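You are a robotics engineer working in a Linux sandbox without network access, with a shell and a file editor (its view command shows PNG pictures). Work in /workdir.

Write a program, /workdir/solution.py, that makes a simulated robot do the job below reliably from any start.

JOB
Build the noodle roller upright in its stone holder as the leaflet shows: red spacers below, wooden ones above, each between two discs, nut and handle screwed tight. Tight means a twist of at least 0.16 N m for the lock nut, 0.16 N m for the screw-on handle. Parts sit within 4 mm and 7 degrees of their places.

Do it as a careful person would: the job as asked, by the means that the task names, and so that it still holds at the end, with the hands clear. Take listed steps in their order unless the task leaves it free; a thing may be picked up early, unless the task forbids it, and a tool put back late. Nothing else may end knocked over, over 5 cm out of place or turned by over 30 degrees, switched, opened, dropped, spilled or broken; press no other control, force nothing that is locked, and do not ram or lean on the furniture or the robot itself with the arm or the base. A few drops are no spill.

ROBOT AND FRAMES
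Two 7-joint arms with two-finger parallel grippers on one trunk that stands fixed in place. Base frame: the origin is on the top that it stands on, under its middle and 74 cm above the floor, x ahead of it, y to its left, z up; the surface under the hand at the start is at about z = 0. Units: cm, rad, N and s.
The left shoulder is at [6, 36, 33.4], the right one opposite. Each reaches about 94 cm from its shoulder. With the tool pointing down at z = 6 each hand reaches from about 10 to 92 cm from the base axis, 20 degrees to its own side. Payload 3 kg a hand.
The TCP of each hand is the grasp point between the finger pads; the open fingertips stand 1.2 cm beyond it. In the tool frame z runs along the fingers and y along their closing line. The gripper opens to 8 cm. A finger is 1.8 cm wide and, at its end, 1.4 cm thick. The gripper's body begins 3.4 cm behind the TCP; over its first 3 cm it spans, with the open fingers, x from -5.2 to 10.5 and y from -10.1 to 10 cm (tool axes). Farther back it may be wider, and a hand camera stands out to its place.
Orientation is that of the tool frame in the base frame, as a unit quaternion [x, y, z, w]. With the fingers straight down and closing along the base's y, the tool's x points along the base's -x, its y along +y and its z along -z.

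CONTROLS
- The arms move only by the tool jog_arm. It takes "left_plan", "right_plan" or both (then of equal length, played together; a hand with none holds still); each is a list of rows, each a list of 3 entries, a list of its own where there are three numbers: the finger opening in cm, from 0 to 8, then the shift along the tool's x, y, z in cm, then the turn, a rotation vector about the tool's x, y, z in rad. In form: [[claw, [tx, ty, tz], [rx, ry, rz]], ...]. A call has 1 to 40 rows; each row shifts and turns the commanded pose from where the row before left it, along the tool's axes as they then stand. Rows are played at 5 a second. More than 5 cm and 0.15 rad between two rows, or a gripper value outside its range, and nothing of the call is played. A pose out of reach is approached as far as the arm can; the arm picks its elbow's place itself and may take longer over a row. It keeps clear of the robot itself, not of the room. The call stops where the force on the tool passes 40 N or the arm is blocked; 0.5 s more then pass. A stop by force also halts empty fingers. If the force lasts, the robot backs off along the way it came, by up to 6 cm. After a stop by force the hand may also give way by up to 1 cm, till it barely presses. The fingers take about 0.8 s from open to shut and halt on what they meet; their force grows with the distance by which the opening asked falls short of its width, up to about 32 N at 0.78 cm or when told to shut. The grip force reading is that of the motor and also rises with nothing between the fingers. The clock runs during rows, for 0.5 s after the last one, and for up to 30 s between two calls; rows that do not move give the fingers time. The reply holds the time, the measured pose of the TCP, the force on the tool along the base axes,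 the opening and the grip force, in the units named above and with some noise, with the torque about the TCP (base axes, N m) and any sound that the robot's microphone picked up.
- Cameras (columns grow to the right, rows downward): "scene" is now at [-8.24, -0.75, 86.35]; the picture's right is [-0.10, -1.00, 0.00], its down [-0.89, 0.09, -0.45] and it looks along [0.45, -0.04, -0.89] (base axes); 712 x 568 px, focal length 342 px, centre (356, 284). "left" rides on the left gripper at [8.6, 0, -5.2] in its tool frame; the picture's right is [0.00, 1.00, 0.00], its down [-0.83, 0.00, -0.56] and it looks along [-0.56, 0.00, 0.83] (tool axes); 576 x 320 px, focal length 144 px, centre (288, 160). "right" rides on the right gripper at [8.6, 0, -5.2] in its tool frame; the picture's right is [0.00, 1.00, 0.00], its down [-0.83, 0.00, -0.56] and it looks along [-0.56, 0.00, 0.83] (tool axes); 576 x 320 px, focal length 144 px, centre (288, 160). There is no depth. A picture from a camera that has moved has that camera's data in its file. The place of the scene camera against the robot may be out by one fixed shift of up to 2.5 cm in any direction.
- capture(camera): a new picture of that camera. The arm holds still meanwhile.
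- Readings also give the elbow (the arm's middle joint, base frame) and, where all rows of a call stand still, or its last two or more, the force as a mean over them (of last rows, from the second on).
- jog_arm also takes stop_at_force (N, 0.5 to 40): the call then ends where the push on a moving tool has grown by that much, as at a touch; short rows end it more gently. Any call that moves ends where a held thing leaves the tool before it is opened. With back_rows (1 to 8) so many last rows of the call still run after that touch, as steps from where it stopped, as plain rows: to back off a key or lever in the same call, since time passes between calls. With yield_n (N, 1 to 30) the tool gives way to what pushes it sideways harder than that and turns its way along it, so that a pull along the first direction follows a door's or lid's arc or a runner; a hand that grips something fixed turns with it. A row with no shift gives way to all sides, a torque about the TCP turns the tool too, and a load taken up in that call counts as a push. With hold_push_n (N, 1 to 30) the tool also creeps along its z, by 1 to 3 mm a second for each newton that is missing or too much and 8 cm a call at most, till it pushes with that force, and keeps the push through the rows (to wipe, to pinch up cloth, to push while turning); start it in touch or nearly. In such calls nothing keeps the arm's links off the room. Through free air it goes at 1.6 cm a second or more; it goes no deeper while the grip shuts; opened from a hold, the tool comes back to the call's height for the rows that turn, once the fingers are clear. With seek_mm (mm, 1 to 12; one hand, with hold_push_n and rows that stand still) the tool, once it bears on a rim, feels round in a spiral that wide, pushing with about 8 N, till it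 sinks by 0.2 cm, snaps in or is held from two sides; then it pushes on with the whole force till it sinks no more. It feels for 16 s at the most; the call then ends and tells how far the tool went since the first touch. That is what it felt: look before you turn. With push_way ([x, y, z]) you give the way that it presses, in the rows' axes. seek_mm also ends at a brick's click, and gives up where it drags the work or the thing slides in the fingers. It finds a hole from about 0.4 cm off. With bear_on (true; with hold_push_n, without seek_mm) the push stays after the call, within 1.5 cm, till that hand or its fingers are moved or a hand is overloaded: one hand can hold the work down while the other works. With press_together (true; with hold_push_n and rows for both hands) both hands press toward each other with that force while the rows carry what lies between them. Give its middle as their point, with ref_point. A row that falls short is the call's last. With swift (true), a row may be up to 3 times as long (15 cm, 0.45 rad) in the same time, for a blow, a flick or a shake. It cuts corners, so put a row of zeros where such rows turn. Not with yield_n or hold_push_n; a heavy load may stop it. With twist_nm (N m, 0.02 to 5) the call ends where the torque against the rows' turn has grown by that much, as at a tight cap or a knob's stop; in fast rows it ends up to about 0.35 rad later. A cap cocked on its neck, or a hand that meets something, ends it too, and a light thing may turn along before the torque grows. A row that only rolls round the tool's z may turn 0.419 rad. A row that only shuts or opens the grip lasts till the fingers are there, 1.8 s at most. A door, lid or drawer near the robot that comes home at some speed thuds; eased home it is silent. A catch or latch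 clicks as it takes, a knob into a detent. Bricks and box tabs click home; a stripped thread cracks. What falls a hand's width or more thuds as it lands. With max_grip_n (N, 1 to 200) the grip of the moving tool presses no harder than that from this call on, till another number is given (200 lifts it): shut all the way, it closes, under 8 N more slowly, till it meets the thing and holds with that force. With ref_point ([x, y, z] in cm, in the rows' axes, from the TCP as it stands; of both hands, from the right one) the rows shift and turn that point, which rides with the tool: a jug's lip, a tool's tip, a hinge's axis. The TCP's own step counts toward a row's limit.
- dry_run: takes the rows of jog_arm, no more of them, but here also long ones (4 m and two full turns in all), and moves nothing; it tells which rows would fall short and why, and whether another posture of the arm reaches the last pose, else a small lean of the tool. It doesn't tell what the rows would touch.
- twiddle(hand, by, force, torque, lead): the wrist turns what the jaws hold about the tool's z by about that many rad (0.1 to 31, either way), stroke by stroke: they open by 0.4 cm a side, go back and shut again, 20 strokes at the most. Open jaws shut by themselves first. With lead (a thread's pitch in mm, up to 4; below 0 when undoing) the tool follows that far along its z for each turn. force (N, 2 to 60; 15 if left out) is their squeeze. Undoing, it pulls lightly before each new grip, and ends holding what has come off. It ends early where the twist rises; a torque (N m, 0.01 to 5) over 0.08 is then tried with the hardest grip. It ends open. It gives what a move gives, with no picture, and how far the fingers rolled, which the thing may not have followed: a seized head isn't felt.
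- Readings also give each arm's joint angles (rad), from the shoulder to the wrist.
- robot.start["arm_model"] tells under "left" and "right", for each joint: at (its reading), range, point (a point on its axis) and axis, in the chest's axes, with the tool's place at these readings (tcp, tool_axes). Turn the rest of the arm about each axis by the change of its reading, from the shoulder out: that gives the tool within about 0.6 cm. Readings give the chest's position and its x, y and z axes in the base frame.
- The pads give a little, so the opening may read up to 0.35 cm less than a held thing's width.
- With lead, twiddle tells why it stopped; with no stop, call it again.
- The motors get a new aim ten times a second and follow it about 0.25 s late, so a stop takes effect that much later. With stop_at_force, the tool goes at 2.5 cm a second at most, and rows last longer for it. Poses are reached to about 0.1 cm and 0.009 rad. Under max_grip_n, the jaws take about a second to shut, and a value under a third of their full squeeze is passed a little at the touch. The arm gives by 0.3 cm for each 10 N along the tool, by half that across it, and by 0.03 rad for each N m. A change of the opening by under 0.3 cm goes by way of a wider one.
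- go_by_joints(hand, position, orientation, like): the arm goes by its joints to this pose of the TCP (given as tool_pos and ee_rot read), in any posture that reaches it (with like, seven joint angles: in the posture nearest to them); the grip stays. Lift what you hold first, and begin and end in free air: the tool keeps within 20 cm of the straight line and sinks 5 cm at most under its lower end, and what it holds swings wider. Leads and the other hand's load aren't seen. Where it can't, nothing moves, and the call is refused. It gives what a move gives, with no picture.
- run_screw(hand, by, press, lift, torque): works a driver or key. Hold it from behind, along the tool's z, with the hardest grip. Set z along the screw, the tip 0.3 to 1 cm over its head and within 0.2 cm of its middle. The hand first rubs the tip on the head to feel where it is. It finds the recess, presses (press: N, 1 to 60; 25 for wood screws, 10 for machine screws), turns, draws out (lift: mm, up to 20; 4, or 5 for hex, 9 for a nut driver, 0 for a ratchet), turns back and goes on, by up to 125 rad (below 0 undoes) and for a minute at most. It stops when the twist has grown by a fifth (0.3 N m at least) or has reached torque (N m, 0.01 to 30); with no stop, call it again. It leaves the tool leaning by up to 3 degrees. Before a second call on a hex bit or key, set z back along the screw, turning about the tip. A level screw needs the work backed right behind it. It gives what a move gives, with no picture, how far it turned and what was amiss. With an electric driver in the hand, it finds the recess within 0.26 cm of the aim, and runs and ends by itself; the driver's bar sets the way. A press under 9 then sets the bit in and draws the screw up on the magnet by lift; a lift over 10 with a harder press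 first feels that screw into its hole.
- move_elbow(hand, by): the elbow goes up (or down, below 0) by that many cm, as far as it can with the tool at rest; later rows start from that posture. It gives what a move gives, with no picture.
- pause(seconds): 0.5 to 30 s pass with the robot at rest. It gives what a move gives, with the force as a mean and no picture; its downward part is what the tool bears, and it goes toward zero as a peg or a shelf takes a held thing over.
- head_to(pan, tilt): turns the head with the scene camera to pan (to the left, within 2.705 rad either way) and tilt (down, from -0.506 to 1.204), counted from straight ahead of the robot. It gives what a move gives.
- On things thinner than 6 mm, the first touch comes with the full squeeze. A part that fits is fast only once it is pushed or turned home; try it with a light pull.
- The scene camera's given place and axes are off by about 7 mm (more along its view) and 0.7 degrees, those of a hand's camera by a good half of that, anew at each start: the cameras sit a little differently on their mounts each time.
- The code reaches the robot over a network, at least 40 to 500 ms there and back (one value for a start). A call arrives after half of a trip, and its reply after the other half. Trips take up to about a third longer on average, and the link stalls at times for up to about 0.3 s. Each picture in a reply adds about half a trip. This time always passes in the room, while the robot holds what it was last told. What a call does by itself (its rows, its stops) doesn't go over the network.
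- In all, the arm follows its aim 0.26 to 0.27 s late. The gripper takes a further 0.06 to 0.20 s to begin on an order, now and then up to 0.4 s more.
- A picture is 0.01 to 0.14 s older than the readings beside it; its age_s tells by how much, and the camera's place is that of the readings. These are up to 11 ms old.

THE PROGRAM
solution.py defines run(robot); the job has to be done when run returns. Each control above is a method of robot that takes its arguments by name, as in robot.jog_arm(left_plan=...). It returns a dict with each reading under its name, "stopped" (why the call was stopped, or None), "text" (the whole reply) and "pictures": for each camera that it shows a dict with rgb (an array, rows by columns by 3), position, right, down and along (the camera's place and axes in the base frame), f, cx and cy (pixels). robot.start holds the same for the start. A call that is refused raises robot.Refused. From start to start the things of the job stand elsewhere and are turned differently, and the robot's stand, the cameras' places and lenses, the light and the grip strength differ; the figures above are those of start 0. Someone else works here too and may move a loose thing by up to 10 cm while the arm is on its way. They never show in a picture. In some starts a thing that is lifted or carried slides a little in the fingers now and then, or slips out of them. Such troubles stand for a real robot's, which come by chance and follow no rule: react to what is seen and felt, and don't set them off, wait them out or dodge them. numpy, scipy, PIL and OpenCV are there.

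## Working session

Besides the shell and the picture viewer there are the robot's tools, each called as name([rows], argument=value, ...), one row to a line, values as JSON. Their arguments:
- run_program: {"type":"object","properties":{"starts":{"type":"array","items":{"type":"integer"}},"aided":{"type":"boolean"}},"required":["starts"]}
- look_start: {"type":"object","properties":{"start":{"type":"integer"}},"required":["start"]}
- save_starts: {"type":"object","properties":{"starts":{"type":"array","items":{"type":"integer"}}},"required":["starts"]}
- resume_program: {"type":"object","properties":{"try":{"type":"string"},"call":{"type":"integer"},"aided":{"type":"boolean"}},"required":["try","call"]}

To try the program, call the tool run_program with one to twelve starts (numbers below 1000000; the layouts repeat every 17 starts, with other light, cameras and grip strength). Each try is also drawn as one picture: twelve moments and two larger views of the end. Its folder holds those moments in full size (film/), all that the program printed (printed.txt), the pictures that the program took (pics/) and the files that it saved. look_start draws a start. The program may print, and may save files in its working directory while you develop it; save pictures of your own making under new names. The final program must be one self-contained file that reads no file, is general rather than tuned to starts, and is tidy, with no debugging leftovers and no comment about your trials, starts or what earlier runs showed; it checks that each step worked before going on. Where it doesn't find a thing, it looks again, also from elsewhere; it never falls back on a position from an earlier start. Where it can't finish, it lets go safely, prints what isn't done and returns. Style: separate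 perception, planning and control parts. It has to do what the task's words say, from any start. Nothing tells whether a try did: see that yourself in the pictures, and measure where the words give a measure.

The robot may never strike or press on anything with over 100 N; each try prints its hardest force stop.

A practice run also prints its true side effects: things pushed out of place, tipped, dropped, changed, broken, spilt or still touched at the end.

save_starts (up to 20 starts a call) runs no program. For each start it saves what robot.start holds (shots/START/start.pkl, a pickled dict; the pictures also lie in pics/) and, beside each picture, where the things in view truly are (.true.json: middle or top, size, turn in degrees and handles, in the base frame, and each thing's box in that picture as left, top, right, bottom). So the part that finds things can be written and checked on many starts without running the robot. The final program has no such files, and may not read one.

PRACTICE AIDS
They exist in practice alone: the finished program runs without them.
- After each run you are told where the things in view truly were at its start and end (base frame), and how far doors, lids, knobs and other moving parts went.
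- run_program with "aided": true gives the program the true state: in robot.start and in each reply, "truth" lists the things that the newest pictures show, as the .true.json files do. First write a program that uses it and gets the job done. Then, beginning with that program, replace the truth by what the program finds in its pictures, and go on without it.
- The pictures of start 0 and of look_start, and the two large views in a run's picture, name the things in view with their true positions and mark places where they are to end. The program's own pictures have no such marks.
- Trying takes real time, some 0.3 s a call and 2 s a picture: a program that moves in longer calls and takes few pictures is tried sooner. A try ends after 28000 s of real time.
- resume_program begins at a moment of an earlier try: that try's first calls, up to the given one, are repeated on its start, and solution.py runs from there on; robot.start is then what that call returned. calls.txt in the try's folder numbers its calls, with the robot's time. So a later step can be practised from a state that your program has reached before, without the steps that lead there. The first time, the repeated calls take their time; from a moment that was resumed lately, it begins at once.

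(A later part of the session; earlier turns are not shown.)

View /workdir/tmp/a.png

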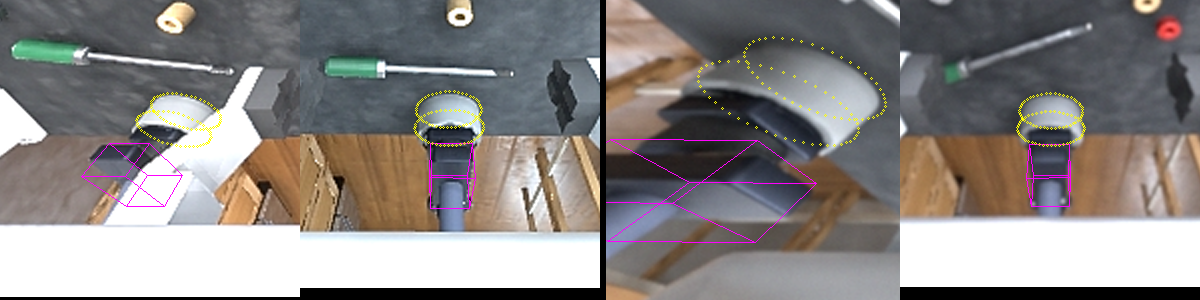

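```bash
cd /workdir; ls; ls src tmp runs; wc -l src/*; cat tmp/build.sh; cat src/a_head.py
```

```text
log.txt
pics
runs
shots
solution.py
src
start0
tmp
runs:
002_start0
003_start0
004_start0
005_start0
006_start0
007_start0
008_start0
009_start0
010_start0
011_start0
012_start0
013_start0
014_start0
015_start1
015_start10
015_start11
015_start12
015_start2
015_start3
015_start4
015_start5
015_start6
015_start7
015_start8
015_start9
016_start7
017_start1
017_start10
017_start13
017_start2
017_start4
017_start7

src:
a_head.py
b_see.py
c_plan.py
d_act.py
e_job.py
kin0.py
x_exp.py
x_more.py
z_dev.py

tmp:
a.png
build.sh
crop.py
data.py
last.sh
leaf.py
leaf003.png
leaf005.png
leaf008.png
leaf010.png
leaf012.png
lib.py
m.png
m0.png
m12.png
m6.png
mont.py
mounts.pkl
p1.py
p2.py
p3.py
p4.py
p5.py
p6.py
p7.py
p8.py
p9.py
rect.py
show.py
t1.py
t10.py
t11.py
t12.py
t2.py
t3.py
t4.py
t5.py
t6.py
t7.py
t8.py
t9.py
  188 src/a_head.py
  486 src/b_see.py
  364 src/c_plan.py
  144 src/d_act.py
  347 src/e_job.py
   90 src/kin0.py
   91 src/x_exp.py
   65 src/x_more.py
   70 src/z_dev.py
 1845 total
#!/bin/bash
# build.sh dev [stop-after] | final
cd /workdir; cat src/a_head.py src/b_see.py src/c_plan.py src/d_act.py src/e_job.py > solution.py
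if [ "$1" = dev ]; then cat src/z_dev.py >> solution.py; echo "STOP_AFTER='$2'" >> solution.py; fi
python3 -c "import solution" && wc -l solution.py; rm -rf __pycache__
"""Builds the noodle roller in its stone holder.

The order is the leaflet's: spindle, three times a disc and a red spacer, three times a disc
and a wooden spacer, the last disc, the lock nut, the handle.  Lengths are in cm, angles in rad.
The file has five parts: geometry, perception, planning, control and the job itself.
"""
from collections import Counter
from dataclasses import dataclass, field

import cv2
import numpy as np
from scipy import ndimage
from scipy.optimize import least_squares
from scipy.spatial.transform import Rotation

# ======================================================================================
# Geometry and the parts' measures
# ======================================================================================

EX, EY, UP = np.eye(3)
SIDES = ("left", "right")


def unit(v):
    v = np.asarray(v, float)
    return v / np.linalg.norm(v, axis=-1, keepdims=True)


def turn(vector):
    """Rotation matrix of a rotation vector."""
    return Rotation.from_rotvec(vector).as_matrix()


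def turn_vector(matrix):
    return Rotation.from_matrix(matrix).as_rotvec()


def heading(angle):
    return np.array([np.cos(angle), np.sin(angle), 0.0])


def pointing_down(yaw, lean=0.0, roll=0.0):
    """Tool axes with the camera looking toward `yaw`; `lean` swings the fingertips that way."""
    return turn(UP * yaw) @ turn(EX * roll) @ turn(-EY * lean) @ np.diag([-1.0, 1.0, -1.0])


def pointing_sideways(bearing, dip):
    """Tool axes with the camera on top and the fingers toward `bearing`, `dip` below level."""
    forward = heading(bearing) * np.cos(dip) - UP * np.sin(dip)
    top = heading(bearing) * np.sin(dip) + UP * np.cos(dip)
    return np.array([top, np.cross(forward, top), forward]).T


def turn_onto(start, end):
    """The smallest rotation that takes one direction to another."""
    normal = np.cross(start, end)
    return turn(normal * np.arctan2(np.linalg.norm(normal), start @ end) / max(np.linalg.norm(normal), 1e-9))


def square_to(axis):
    """Two unit vectors square to `axis` and to each other."""
    first = unit(np.cross(EY if abs(axis[1]) < 0.9 else EX, axis))
    return first, np.cross(axis, first)


@dataclass
class Pose:
    p: np.ndarray
    R: np.ndarray

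    def to_base(self, point):
        return np.asarray(point) @ self.R.T + self.p

    def to_tool(self, point):
        return (np.asarray(point) - self.p) @ self.R

    def moved(self, shift):
        return Pose(self.p + shift, self.R)

    def turned(self, vector, about):
        rotation = turn(vector)
        return Pose(about + rotation @ (self.p - about), rotation @ self.R)

    def inverse(self):
        return Pose(-self.p @ self.R, self.R.T)


@dataclass(frozen=True)
class Kind:
    """A round part: `rings` (height from its middle, radius) span the piece of it that has
    the `colour`; `face` lists the radii of the edges on an end face."""
    name: str
    colour: str
    radius: float
    length: float
    rings: tuple
    face: tuple = ()


def drum(name, colour, radius, length, face=()):
    return Kind(name, colour, radius, length, ((-length / 2, radius), (length / 2, radius)), face)


DISC = Kind("disc", "gold", 2.6, 0.6, ((0.0, 2.6),))
RED = drum("red spacer", "red", 1.4, 1.25, (0.62, 1.4))
WOOD = drum("wooden spacer", "wood", 1.4, 2.5, (0.62, 1.4))
NUT = drum("lock nut", "steel", 1.42, 1.1, (0.52, 1.38))
HANDLE = Kind("handle", "green", 1.3, 8.0, ((-2.6, 1.25), (3.5, 1.3), (4.0, 1.0)))
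HOLDER = drum("holder", "stone", 5.6, 5.0, (1.55, 5.6))
GRIP = Kind("spindle's grip", "green", 1.3, 6.8, ((-3.4, 1.0), (-2.9, 1.3), (3.4, 1.25)))
THREAD = drum("spindle's thread", "steel", 0.5, 2.7, (0.45,))
SHAFT = drum("spindle's shaft", "steel", 0.5, 10.0)
SPINDLE = drum("spindle", "steel", 0.5, 26.4)
GRIP_AT, SHAFT_AT, THREAD_AT = -9.75, 3.0, 11.85      # from the spindle's middle toward its tip
SPINDLE_SLOPE = -0.045                                # lying on its grip and its tip
LEAFLET_WIDTH, LEAFLET_DEPTH, LEAFLET_HEIGHT = 42.0, 19.3, 26.5
PEG_HEIGHT = 2.2                                      # of a disc's middle on the board
STACK = [DISC, RED] * 3 + [DISC, WOOD] * 3 + [DISC]   # from the bottom up
BORE_FLOOR, COLLAR_TOP = 1.0, 9.0                     # heights with the spindle in its holder
TIP_HEIGHT = BORE_FLOOR + SPINDLE.length
SEATS = {NUT: 25.3, HANDLE: 29.9}                     # of their middles when screwed home
TRAVEL = 0.9                                          # from where the thread takes to the seat
PITCH = 0.15


@dataclass(eq=False)
class Thing:
    """A part with the place of its middle and its axis."""
    kind: Kind
    centre: np.ndarray
    axis: np.ndarray = field(default_factory=UP.copy)

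    def ring(self, height, radius, count=48):
        first, second = square_to(self.axis)
        angles = np.linspace(0, 2 * np.pi, count, endpoint=False)[:, None]
        return self.centre + height * self.axis + radius * (np.cos(angles) * first + np.sin(angles) * second)

    def at(self, centre):
        return Thing(self.kind, np.asarray(centre, float), self.axis)

    def piece(self, kind, offset):
        return Thing(kind, self.centre + offset * self.axis, self.axis)

    def carried(self, pose):
        return Thing(self.kind, pose.to_base(self.centre), pose.R @ self.axis)

    @property
    def foot(self):
        return self.centre - self.kind.length / 2 * self.axis

    @property
    def upright(self):
        return abs(self.axis[2]) > 0.7

    def rods(self):
        """Rounded rods (end, end, radius) that stand in for the thing."""
        if self.kind is SPINDLE:
            return self.piece(GRIP, GRIP_AT).rods() + [(self.foot, 2 * self.centre - self.foot, SPINDLE.radius)]
        half = max(self.kind.length / 2 - 0.6 * self.kind.radius, 0.01) * self.axis
        return [(self.centre - half, self.centre + half, self.kind.radius)]


def rod_distance(points, rods):
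    """Distance from points to the nearest of some rods."""
    gap = np.full(points.shape[:-1], np.inf)
    for start, end, radius in rods:
        line, offset = np.subtract(end, start), points - start
        along = np.clip(offset @ line / (line @ line), 0, 1)
        gap = np.minimum(gap, np.linalg.norm(offset - along[..., None] * line, axis=-1) - radius)
    return gap


def leaflet_wedge(foot, yaw):
    """The folded leaflet as planes (normals, offsets), from the middle of its front foot."""
    back, along = heading(yaw), heading(yaw + np.pi / 2)
    slopes = [unit(sign * back * LEAFLET_HEIGHT + UP * LEAFLET_DEPTH / 2) for sign in (-1, 1)]
    normals = np.array(slopes + [along, -along, UP])
    corners = foot + np.array([0 * UP, LEAFLET_DEPTH * back, LEAFLET_WIDTH / 2 * along,
                               -LEAFLET_WIDTH / 2 * along, LEAFLET_HEIGHT * UP])
    return normals, (normals * corners).sum(1)


def column(centre, radius, top):
    """An upright column as planes (normals, offsets)."""
    normals = np.array([heading(angle) for angle in np.arange(12) * np.pi / 6] + [UP])
    return normals, np.r_[normals[:12] @ centre + radius, top]
```

```bash
cd /workdir; cat src/b_see.py
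```

```text
# ======================================================================================
# Perception
# ======================================================================================

# The mix of red, green and blue in which each colour stands out; for greys, plain brightness.
TONES = {"red": (1, -0.5, -0.5), "green": (-0.8, 1, -0.2), "gold": (0.4, 0.6, -1), "wood": (0.7, 0.3, -0.8),
         "steel": (0.3, 0.4, 0.3), "stone": (0.3, 0.4, 0.3)}
GREYS = ("steel", "stone")
TABLE = np.mgrid[10:48:1.5, -45:40:1.5, 0:1].reshape(3, -1).T


def sample(image, pixels):
    """Values of an image between its pixels."""
    return ndimage.map_coordinates(image, np.moveaxis(pixels[..., ::-1], -1, 0), order=1, mode="nearest")


class Picture:
    """One picture of a hand's camera. `mount` is the camera's shift and turn against its stated
    place; it is shared by all pictures of that camera, so a better value improves them all."""
    COARSE = 4

    def __init__(self, shot, mount, balls):
        self.stated = Pose(np.array(shot["position"], float),
                           Rotation.from_matrix(np.array([shot["right"], shot["down"], shot["along"]]).T).as_matrix())
        self.mount, self.focal, self.middle = mount, shot["f"], np.array([shot["cx"], shot["cy"]]) - 0.5
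        self.size = np.array(shot["rgb"].shape[1::-1])
        self.robot_depth = self._depth_of(*balls)
        self.rgb = self._balanced(shot["rgb"].astype(np.float32))
        self.maps = {}

    def camera(self, mount=None):
        mount = self.mount if mount is None else mount
        return Pose(self.stated.to_base(mount[:3]), self.stated.R @ turn(mount[3:]))

    def project(self, points, mount=None):
        local = self.camera(mount).to_tool(points)
        return self.middle + self.focal * local[..., :2] / local[..., 2:].clip(0.5)

    def rays(self, pixels):
        flat = (pixels - self.middle) / self.focal
        return unit(np.concatenate([flat, np.ones_like(flat[..., :1])], -1)) @ self.camera().R.T

    def inside(self, pixels, border=2):
        return ((pixels >= border) & (pixels < self.size - 1 - border)).all(-1)

    def sees(self, points, wedges=()):
        """Whether points are in the picture and hidden neither by the robot nor by the leaflet."""
        camera, pixels = self.camera(), self.project(points)
        lines = points - camera.p
        cells = (np.clip(pixels, 0, self.size - 1) / self.COARSE).astype(int)
        clear = np.linalg.norm(lines, axis=-1) < self.robot_depth[cells[..., 1], cells[..., 0]]
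        for normals, offsets in wedges:
            slope = lines @ normals.T
            share = (offsets - normals @ camera.p) / np.where(slope == 0, 1e-9, slope)
            clear &= np.where(slope < 0, share, 0).max(-1) > np.where(slope >= 0, share, 1).min(-1).clip(None, 1)
        return clear & self.inside(pixels) & (lines @ camera.R[:, 2] > 1.5)

    def _depth_of(self, centres, radii):
        grid = np.stack(np.meshgrid(*(np.arange(0, n, self.COARSE) + self.COARSE / 2 for n in self.size)), -1)
        offsets = centres - self.camera().p
        outside = np.linalg.norm(offsets, axis=1) > radii + 1
        along = self.rays(grid) @ offsets[outside].T
        hit = (along > 0) & ((offsets[outside] ** 2).sum(1) - along ** 2 < radii[outside] ** 2)
        return np.where(hit, along, np.inf).min(-1)

    def _balanced(self, rgb):
        """The picture with the table turned neutral grey."""
        pixels = self.project(TABLE[self.sees(TABLE)]).round().astype(int)
        table = rgb[pixels[:, 1], pixels[:, 0]] if len(pixels) > 60 else rgb[::4, ::4].reshape(-1, 3)
        logs = np.log(table + 4)
        return rgb / np.exp(np.median(logs - logs[:, 1:2], 0))

    def tone(self, colour):
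        if ("tone", colour) not in self.maps:
            self.maps["tone", colour] = ndimage.gaussian_filter(self.rgb @ np.float32(TONES[colour]), 0.7)
        return self.maps["tone", colour]

    def edges(self):
        """Edge directions as doubled angles, with a length from 0 (flat) to 1 (sharp)."""
        if "edges" not in self.maps:
            down, right = np.gradient(self.tone("steel"))
            slope = right + 1j * down
            self.maps["edges"] = ndimage.gaussian_filter(slope ** 2 / (np.abs(slope) ** 2 + 12), 0.7)
        return self.maps["edges"]

    def mask(self, colour):
        """1 where the picture has this colour, else 0."""
        if ("mask", colour) not in self.maps:
            logs = np.log(ndimage.gaussian_filter(self.rgb, (0.6, 0.6, 0)) + 4)
            a, b = logs[..., 0] - logs[..., 1], logs[..., 1] - logs[..., 2]
            masks = {"red": a - 1.5 * b.clip(0) > 0.3, "green": (a < -0.2) & (b > 0),
                     "gold": (b > 0.42) & (b > 2.1 * a) & (a > -0.05),
                     "wood": (a > 0.04) & (a < 0.4) & (b > 0.12) & (b < 0.6) & (b > 1.1 * a) & (b < 3 * a)}
            self.maps.update({("mask", name): mask.astype(np.float32) for name, mask in masks.items()})
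        return self.maps["mask", colour]


def trace(corners, spacing):
    """Evenly spaced points on a closed convex curve and their outward normals."""
    hull = cv2.convexHull(corners.astype(np.float32))[:, 0].astype(float)
    steps = np.roll(hull, -1, 0) - hull
    lengths = np.linalg.norm(steps, axis=1).clip(1e-6)
    ends = np.cumsum(lengths)
    count = int(np.clip(ends[-1] / spacing, 12, 110))
    marks = (np.arange(count) + 0.5) * ends[-1] / count
    side = np.searchsorted(ends, marks)
    along = steps[side] / lengths[side, None]
    return hull[side] + along * (marks - ends[side] + lengths[side])[:, None], along[:, ::-1] * (1, -1)


def outline(picture, thing):
    """Pixels and normals of a thing's edges, and which of them belong to its silhouette."""
    kind = thing.kind
    curves = [trace(picture.project(np.vstack([thing.ring(*ring) for ring in kind.rings])), 1.2)]
    height = (picture.camera().p - thing.centre) @ thing.axis
    if abs(height) > kind.length / 2 + 1:
        faces = [trace(picture.project(thing.ring(np.sign(height) * kind.length / 2, r)), 1.2) for r in kind.face]
        hull = curves[0][0].astype(np.float32)
        for pixels, normals in faces:
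            depth = np.array([cv2.pointPolygonTest(hull, tuple(pixel), True) for pixel in pixels])
            curves.append((pixels[depth > 1.2], normals[depth > 1.2]))
    pixels, normals = (np.vstack(part) for part in zip(*curves))
    return pixels, normals, np.arange(len(pixels)) < len(curves[0][0])


@dataclass
class Sighting:
    """Where the middle of a thing lies in a picture; `weight` turns a pixel error into standard errors."""
    picture: Picture
    pixel: np.ndarray
    weight: np.ndarray
    support: float

    def error(self, centre, mount=None):
        return self.weight @ (self.picture.project(centre, mount) - self.pixel)


def edge_strength(picture, colour, pixels, normals, rim):
    """How sharp an edge crosses each normal, from 0 to 1; a coloured rim has to fall off outward."""
    def slope(image):
        return sample(image, pixels - 0.7 * normals) - sample(image, pixels + 0.7 * normals)

    strength = np.abs(slope(picture.tone("steel")))
    if colour not in GREYS:
        strength = np.where(rim, slope(picture.tone(colour)).clip(0), 0.5 * strength)
    return strength * picture.inside(pixels)


def sight(picture, thing, reach, wedges=()):
    """Finds a thing's outline within `reach` cm of where it is expected; None if it is not there."""
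    if not picture.sees(thing.centre, wedges):
        return None
    pixels, normals, rim = outline(picture, thing)
    scale = picture.focal / picture.camera().to_tool(thing.centre)[2]
    wave = 0.2 * scale if thing.kind is DISC else 0.0
    span = max(reach * scale, 1.5)
    steps = np.linspace(-span, span, min(2 * int(span) + 3, 45))
    shifts = np.stack(np.meshgrid(steps, steps), -1).reshape(-1, 2)
    strength = edge_strength(picture, thing.kind.colour, pixels + shifts[:, None], normals, rim)
    scores = (strength / (strength + 10)).mean(1).reshape(len(steps), -1)
    scores = ndimage.gaussian_filter(scores, 0.5 * wave / (steps[1] - steps[0]), mode="nearest").ravel()
    shift = shifts[np.argmax(scores * (1 - 0.15 * (shifts ** 2).sum(1) / span ** 2))]
    middle = picture.project(thing.centre)
    stretch = (normals[:, :, None] * (pixels - middle)[:, None]).reshape(-1, 4)
    design = np.column_stack([normals, rim, stretch])
    prior = np.r_[0.3, 0.3, 2.0, np.full(4, 60.0 if thing.kind is DISC else 1000.0)]
    fit = np.r_[shift, np.zeros(5)]
    for width in (2.5, 1.8, 1.5):
        offsets = np.linspace(-1, 1, 25) * (width + 1.5 * wave)
        start = pixels + fit[:2] + (design[:, 2:] @ fit[2:])[:, None] * normals
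        strength = edge_strength(picture, thing.kind.colour, start + offsets[:, None, None] * normals, normals, rim)
        peak = strength.max(0).clip(1e-3)
        crest = (strength - 0.7 * peak).clip(0) * (np.abs(offsets[:, None] - offsets[strength.argmax(0)]) < 1.2)
        found = offsets @ crest / crest.sum(0).clip(1e-6)
        trust = peak ** 2 / (peak ** 2 + 25) * (strength[[0, -1]].max(0) < 0.95 * peak)
        step = np.zeros(7)
        for _ in range(4):
            weights = trust / (1 + ((found - design @ step) / (0.6 + wave)) ** 2)
            normal = design.T @ (weights[:, None] * design) + np.diag(prior)
            step = np.linalg.solve(normal, design.T @ (weights * found) - prior * np.r_[0, 0, fit[2:]])
        fit += step
    information = np.linalg.inv(np.linalg.inv(normal)[:2, :2] * (0.8 + wave) ** 2 + 0.15 ** 2 * np.eye(2))
    return Sighting(picture, middle + fit[:2], np.linalg.cholesky(information).T, weights.mean())


def locate(thing, pictures, ways, wedges=(), support=0.35):
    """Moves a thing to where the pictures show it; None if they do not.
    Each row of `ways` is a direction in which it may be off, as long as its likely error."""
    ways, found = np.array(ways, float), thing
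    for reach in (2 * np.linalg.norm(ways, axis=1).max(), 0.25):
        sightings = [sight(picture, found, reach, wedges) for picture in pictures]
        sightings = [sighting for sighting in sightings if sighting and sighting.support > support]
        if not sightings:
            return None

        def errors(x):
            return np.concatenate([sighting.error(thing.centre + x @ ways) for sighting in sightings] + [x])

        found = thing.at(thing.centre + least_squares(errors, np.zeros(len(ways)), loss="soft_l1", f_scale=2).x @ ways)
    return found


def level(doubt):
    """The ways in which a thing at a known height may be off."""
    return doubt * np.array([EX, EY])


def calibrate(things, pictures, wedges=()):
    """Improves the cameras' mounts and the things' places until all pictures agree.
    The things stand at known heights, and the pictures look at them from several sides."""
    mounts = list({id(picture.mount): picture.mount for picture in pictures}.values())
    spread = np.tile([0.25, 0.25, 0.5, 0.006, 0.006, 0.006], len(mounts))
    for reach in (1.0, 0.4):
        seen = [(k, [id(m) for m in mounts].index(id(picture.mount)), sight(picture, thing, reach, wedges))
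                for picture in pictures for k, thing in enumerate(things)
                if picture.focal * thing.kind.radius / np.linalg.norm(thing.centre - picture.stated.p) > 4
                and picture.sees(thing.ring(thing.kind.length / 2, thing.kind.radius, 8), wedges).all()]
        seen = [entry for entry in seen if entry[2] and entry[2].support > 0.6]
        before = np.array([thing.centre for thing in things])

        def errors(x):
            trial, shifts = x[:len(spread)].reshape(-1, 6), x[len(spread):].reshape(-1, 2)
            centres = before + np.column_stack([shifts, np.zeros(len(shifts))])
            return np.concatenate([sighting.error(centres[k], trial[m]) for k, m, sighting in seen]
                                  + [x[:len(spread)] / spread, 0.3 * shifts.ravel()])

        x = least_squares(errors, np.r_[np.ravel(mounts), np.zeros(2 * len(things))], loss="soft_l1",
                          f_scale=1.5, x_scale=np.r_[spread, np.full(2 * len(things), 0.3)], max_nfev=15).x
        for mount, better in zip(mounts, x[:len(spread)].reshape(-1, 6)):
            mount[:] = better
        for thing, shift in zip(things, x[len(spread):].reshape(-1, 2)):
            thing.centre = thing.centre + (*shift, 0)


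def table_grid(height, step, around=None, radius=0.0):
    """Points at one height over the whole table, or within `radius` of a point."""
    if around is None:
        return np.mgrid[4:67:step, -66:48:step, height:height + 0.5].reshape(3, -1).T
    offsets = np.mgrid[-radius:radius + 1e-6:step, -radius:radius + 1e-6:step, 0:1].reshape(3, -1).T
    return offsets + (*around[:2], height)


def vote(pictures, centres, radius, wedges, score):
    """The mean of score(picture, centres) over the pictures that show each centre, near ones first."""
    total, weights = np.zeros(len(centres)), np.full(len(centres), 0.05)
    for picture in pictures:
        seen = picture.sees(centres, wedges)
        size = picture.focal * radius / np.linalg.norm(centres[seen] - picture.stated.p, axis=1)
        weight = ((size - 1.5) / 5).clip(0, 1)
        total[seen] += weight * score(picture, centres[seen])
        weights[seen] += weight
    return total / weights


def colour_score(kind, axis):
    """Scores how well a patch of the kind's colour fills its silhouette and no more."""
    low, high = kind.rings[0][0], kind.rings[-1][0]
    angles = np.arange(12)[:, None, None] * np.pi / 6 + 0.1

    def score(picture, centres):
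        rays = centres - picture.stated.p
        first = unit(np.cross(rays, axis + 1e-3 * EX))
        ways = np.cos(angles) * first + np.sin(angles) * unit(np.cross(rays, first))
        along = (ways @ axis)[..., None]
        middle = centres + (low + high) / 2 * axis
        rim = kind.radius * unit(ways - along * axis) + (high - low) / 2 * np.tanh(4 * along) * axis
        margin = 0.35 + 1.5 * np.linalg.norm(rays, axis=1, keepdims=True) / picture.focal
        mask = picture.mask(kind.colour)
        inner = sample(mask, picture.project(middle + np.array([0.8, 0.55])[:, None, None, None] * rim))
        return inner.mean((0, 1)) - 0.8 * sample(mask, picture.project(middle + rim + margin * ways)).mean(0)

    return score


def edge_score(*curves):
    """Scores how well edges run along some curves, each given as points from the centre."""
    def score(picture, centres):
        total = 0.0
        for curve in curves:
            pixels = picture.project(centres[:, None] + curve)
            steps = np.diff(pixels, axis=1) @ (1, 1j)
            edges = sample(picture.edges(), (pixels[:, 1:] + pixels[:, :-1]) / 2)
            total -= (edges * np.exp(-2j * np.angle(steps))).real.mean(1) / len(curves)
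        return total

    return score


def face_score(kind):
    """Scores the rings on the top face of an upright grey thing."""
    rings = [Thing(kind, np.zeros(3)).ring(kind.length / 2, radius, count)
             for radius, count in zip(kind.face, (12, 24))]
    return edge_score(*(np.vstack([ring, ring[:1]]) for ring in rings))


def best_apart(scores, centres, floor, apart, count):
    """Numbers of the best-scoring centres that lie apart from each other."""
    chosen, scores = [], scores.copy()
    while len(chosen) < count and len(scores) and scores.max() > floor:
        chosen.append(int(np.argmax(scores)))
        scores[np.linalg.norm((centres - centres[chosen[-1]])[:, :2], axis=1) < apart] = -1
    return chosen


def rest_poses(kind):
    """The heights and axes at which a loose part can rest."""
    if kind is DISC:
        return [(PEG_HEIGHT, UP), (kind.length / 2, UP)]
    lying = [(kind.radius, heading(angle)) for angle in np.arange(12) * np.pi / 12]
    return lying if kind is GRIP else [(kind.length / 2, UP)] + lying


def clear_of(grid, taken):
    return grid[rod_distance(grid, [rod for thing in taken for rod in thing.rods()]) > 0.6]


def find_coloured(kind, pictures, wedges, count, taken=(), like=None):
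    """Up to `count` parts of one kind, the clearest first, away from the things already taken.
    With `like`, only those that lie near that thing and rest as it does."""
    def coloured(picture, points):
        return sample(ndimage.maximum_filter(picture.mask(kind.colour), 3), picture.project(points))

    places, scores, things = {}, [], []
    for number, (height, axis) in enumerate(rest_poses(kind)):
        if like and (abs(height - like.centre[2]) > 0.5 or like.upright != (axis[2] > 0.7)):
            continue
        if height not in places:
            grid = table_grid(height, 0.35, like and like.centre, 3.0)
            places[height] = clear_of(grid[vote(pictures, grid, kind.radius, wedges, coloured) > 0.45], taken)
        unusual = 0.05 * (number > 0 and kind is not GRIP)
        votes = vote(pictures, places[height], kind.radius, wedges, colour_score(kind, axis)) - unusual
        for k in best_apart(votes, places[height], 0.4, 2.0, count + 3):
            scores.append(votes[k])
            things.append(Thing(kind, places[height][k], axis))
    centres = np.array([thing.centre for thing in things])
    apart = max(1.8 * kind.radius, 0.7 * kind.length)
    return [things[k] for k in best_apart(np.array(scores), centres, 0.4, apart, count)]


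def find_grey(kind, pictures, wedges, taken=(), around=None):
    """The holder or the nut, away from the things already taken; None if nothing looks like it."""
    grid = clear_of(table_grid(kind.length / 2, 0.3 if kind is NUT else 0.5, around, 3.0), taken)
    scores = vote(pictures, grid, kind.radius, wedges, face_score(kind))
    return Thing(kind, grid[np.argmax(scores)]) if len(grid) and scores.max() > 0.25 else None


def find_spindle(pictures, wedges, like=None):
    """The lying spindle: a green grip with a straight shaft leading from it."""
    best, found = 0.3, None
    for grip in find_coloured(GRIP, pictures, wedges, 2, like=like and like.piece(GRIP, GRIP_AT)):
        grip = locate(grip, pictures, level(0.4), wedges) or grip
        bearing = np.arctan2(grip.axis[1], grip.axis[0])
        for angle in bearing + np.add.outer([0, np.pi], np.radians(np.arange(-16, 16.1, 0.6))).ravel():
            axis = unit(heading(angle) + SPINDLE_SLOPE * UP)
            spindle = Thing(SPINDLE, grip.centre - GRIP_AT * axis, axis)
            sides = [np.linspace(-7, 12, 20)[:, None] * axis + side * heading(angle + np.pi / 2)
                     for side in (-0.45, 0.45)]
            score = vote(pictures, spindle.centre[None], GRIP.radius, wedges, edge_score(*sides))[0]
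            if score > best:
                best, found = score, spindle
    return found


def find_leaflet(pictures):
    """The leaflet as a wedge, found by its pale foot on the dark table; None if that does not show."""
    def score(picture, feet):
        brightness = np.log(picture.tone("steel").clip(0) + 10)
        above, ahead = (feet[:, None] + line + band * way for way in (0.36 * back + UP, -back))
        contrast = sample(brightness, picture.project(above)) - sample(brightness, picture.project(ahead))
        seen = picture.sees(above) & picture.sees(ahead)
        return ((contrast / 0.4).clip(-1, 1) * seen) @ signs, seen @ np.abs(signs)

    places = np.r_[np.linspace(-0.49, 0.49, 22), -0.55, -0.52, 0.52, 0.55]
    signs = np.where(np.abs(places) < 0.5, 1.0, -0.5)
    foot, yaw = np.array([52.0, -8.0, 0.0]), 0.0
    for band, step, span, turns in ((1.6, 1.0, 28, np.linspace(-0.4, 0.4, 21)), (0.9, 0.3, 1.8, np.linspace(-0.05, 0.05, 9))):
        grid, trials = table_grid(0.0, step, foot, span), []
        grid = grid[(grid[:, 0] > 36) & (grid[:, 0] < 66)]
        for angle in yaw + turns:
            back, line = heading(angle), LEAFLET_WIDTH * places[:, None] * heading(angle + np.pi / 2)
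            total, seen = np.sum([score(picture, grid) for picture in pictures], 0)
            trials.append((total / (seen + 10), angle))
        top = max(scores.max() for scores, _ in trials)
        foot = np.vstack([grid[scores > top - 0.015] for scores, _ in trials]).mean(0)
        yaw = np.mean([angle for scores, angle in trials if scores.max() > top - 0.015])
    return leaflet_wedge(foot, yaw) if top > 0.35 else None


def find_near(thing, pictures, wedges, others):
    """A loose thing again, close to where it was; None if it is gone."""
    if thing.kind is SPINDLE:
        return find_spindle(pictures, wedges, thing)
    if thing.kind.colour in GREYS:
        rough = find_grey(thing.kind, pictures, wedges, others, thing.centre)
    else:
        rough = next(iter(find_coloured(thing.kind, pictures, wedges, 1, others, thing)), None)
    return rough and locate(rough, pictures, level(0.3), wedges)


def find_tip(tip, pictures, doubt):
    """The standing spindle's tip near where it was; None if it does not show."""
    thread = locate(Thing(THREAD, tip - THREAD.length / 2 * UP), pictures, level(doubt))
    return thread and thread.centre + THREAD.length / 2 * UP


def find_held(held, pose, picture):
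    """A held part again, in tool axes; None if it does not show."""
    across = np.cross(pose.R[:, 1], pose.R @ held.axis)
    found = locate(held.carried(pose), [picture], [0.3 * across, 0.05 * pose.R[:, 1]])
    return found and found.carried(pose.inverse())


def share_coloured(picture, colours, points):
    """The share of the points that show one of the colours."""
    return np.max([sample(picture.mask(colour), picture.project(points)) for colour in colours], 0).mean()


@dataclass
class Layout:
    """Where things stand. `tip` is known once the spindle stands; `mounted` is what it carries."""
    leaflet: tuple = None
    holder: Thing = None
    loose: list = field(default_factory=list)
    tip: np.ndarray = None
    mounted: list = field(default_factory=list)

    def wanted(self):
        """How many parts of each kind should lie about."""
        return Counter(STACK + [NUT, HANDLE] + [SPINDLE] * (self.tip is None)) - Counter(self.mounted)

    def missing(self):
        return self.wanted() - Counter(thing.kind for thing in self.loose)

    def stack_top(self):
        return COLLAR_TOP + sum(kind.length for kind in self.mounted)

    def wedges(self):
        """What may hide a loose part."""
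        wedges = [self.leaflet, column(self.holder.centre, HOLDER.radius, HOLDER.length)]
        if self.tip is not None:
            wedges += [column(self.tip, DISC.radius + 0.4, self.stack_top() + WOOD.length)]
        return wedges

    def others(self, thing):
        return [other for other in self.loose if other is not thing]

    def survey(self, high, low=()):
        """Finds everything afresh in pictures from high up and, if there are any, from lower down."""
        pictures = [*high, *low]
        self.leaflet = find_leaflet(high) or self.leaflet
        holder = self.leaflet and find_grey(HOLDER, pictures, [self.leaflet])
        if holder is None:
            return False
        holder = locate(holder, pictures, level(0.5), [self.leaflet]) or holder
        if self.tip is not None and np.linalg.norm(holder.centre - self.holder.centre) > 0.6:
            self.tip = self.tip + holder.centre - self.holder.centre
        self.holder, wanted = holder, self.wanted()
        wedges = self.wedges()
        found = [find_spindle(pictures, wedges)] if wanted[SPINDLE] else []
        for kind in (DISC, RED, WOOD, HANDLE):
            found += find_coloured(kind, pictures, wedges, wanted[kind], [holder, *filter(None, found)])
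        if wanted[NUT]:
            found.append(find_grey(NUT, pictures, wedges, [holder, *filter(None, found)]))
        self.loose = [thing if thing.kind is SPINDLE else locate(thing, pictures, level(0.3), wedges) or thing
                      for thing in filter(None, found)]
        return True

    def disturbed(self, picture):
        """Whether the picture shows bare table where a coloured part should lie."""
        for thing in self.loose:
            body = thing.piece(GRIP, GRIP_AT) if thing.kind is SPINDLE else thing
            points = body.ring(0.2 * body.kind.length, 0.7 * body.kind.radius, 12)
            size = picture.focal * body.kind.radius / np.linalg.norm(body.centre - picture.stated.p)
            if body.kind.colour not in GREYS and size > 4 and picture.sees(points, self.wedges()).all():
                if share_coloured(picture, ("red", "green", "gold", "wood"), points) < 0.1:
                    return True
        return False

    def shows_on_top(self, picture, kind):
        """Whether a part of this kind lies on top of the stack."""
        top = Thing(kind, np.r_[self.tip[:2], self.stack_top() + kind.length])
        points = top.ring(0.0, 1.9 if not self.mounted else 1.05, 24)
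        near = (points - top.centre) @ (picture.stated.p - top.centre) > 0
        return share_coloured(picture, [kind.colour], points[near]) > 0.4
```

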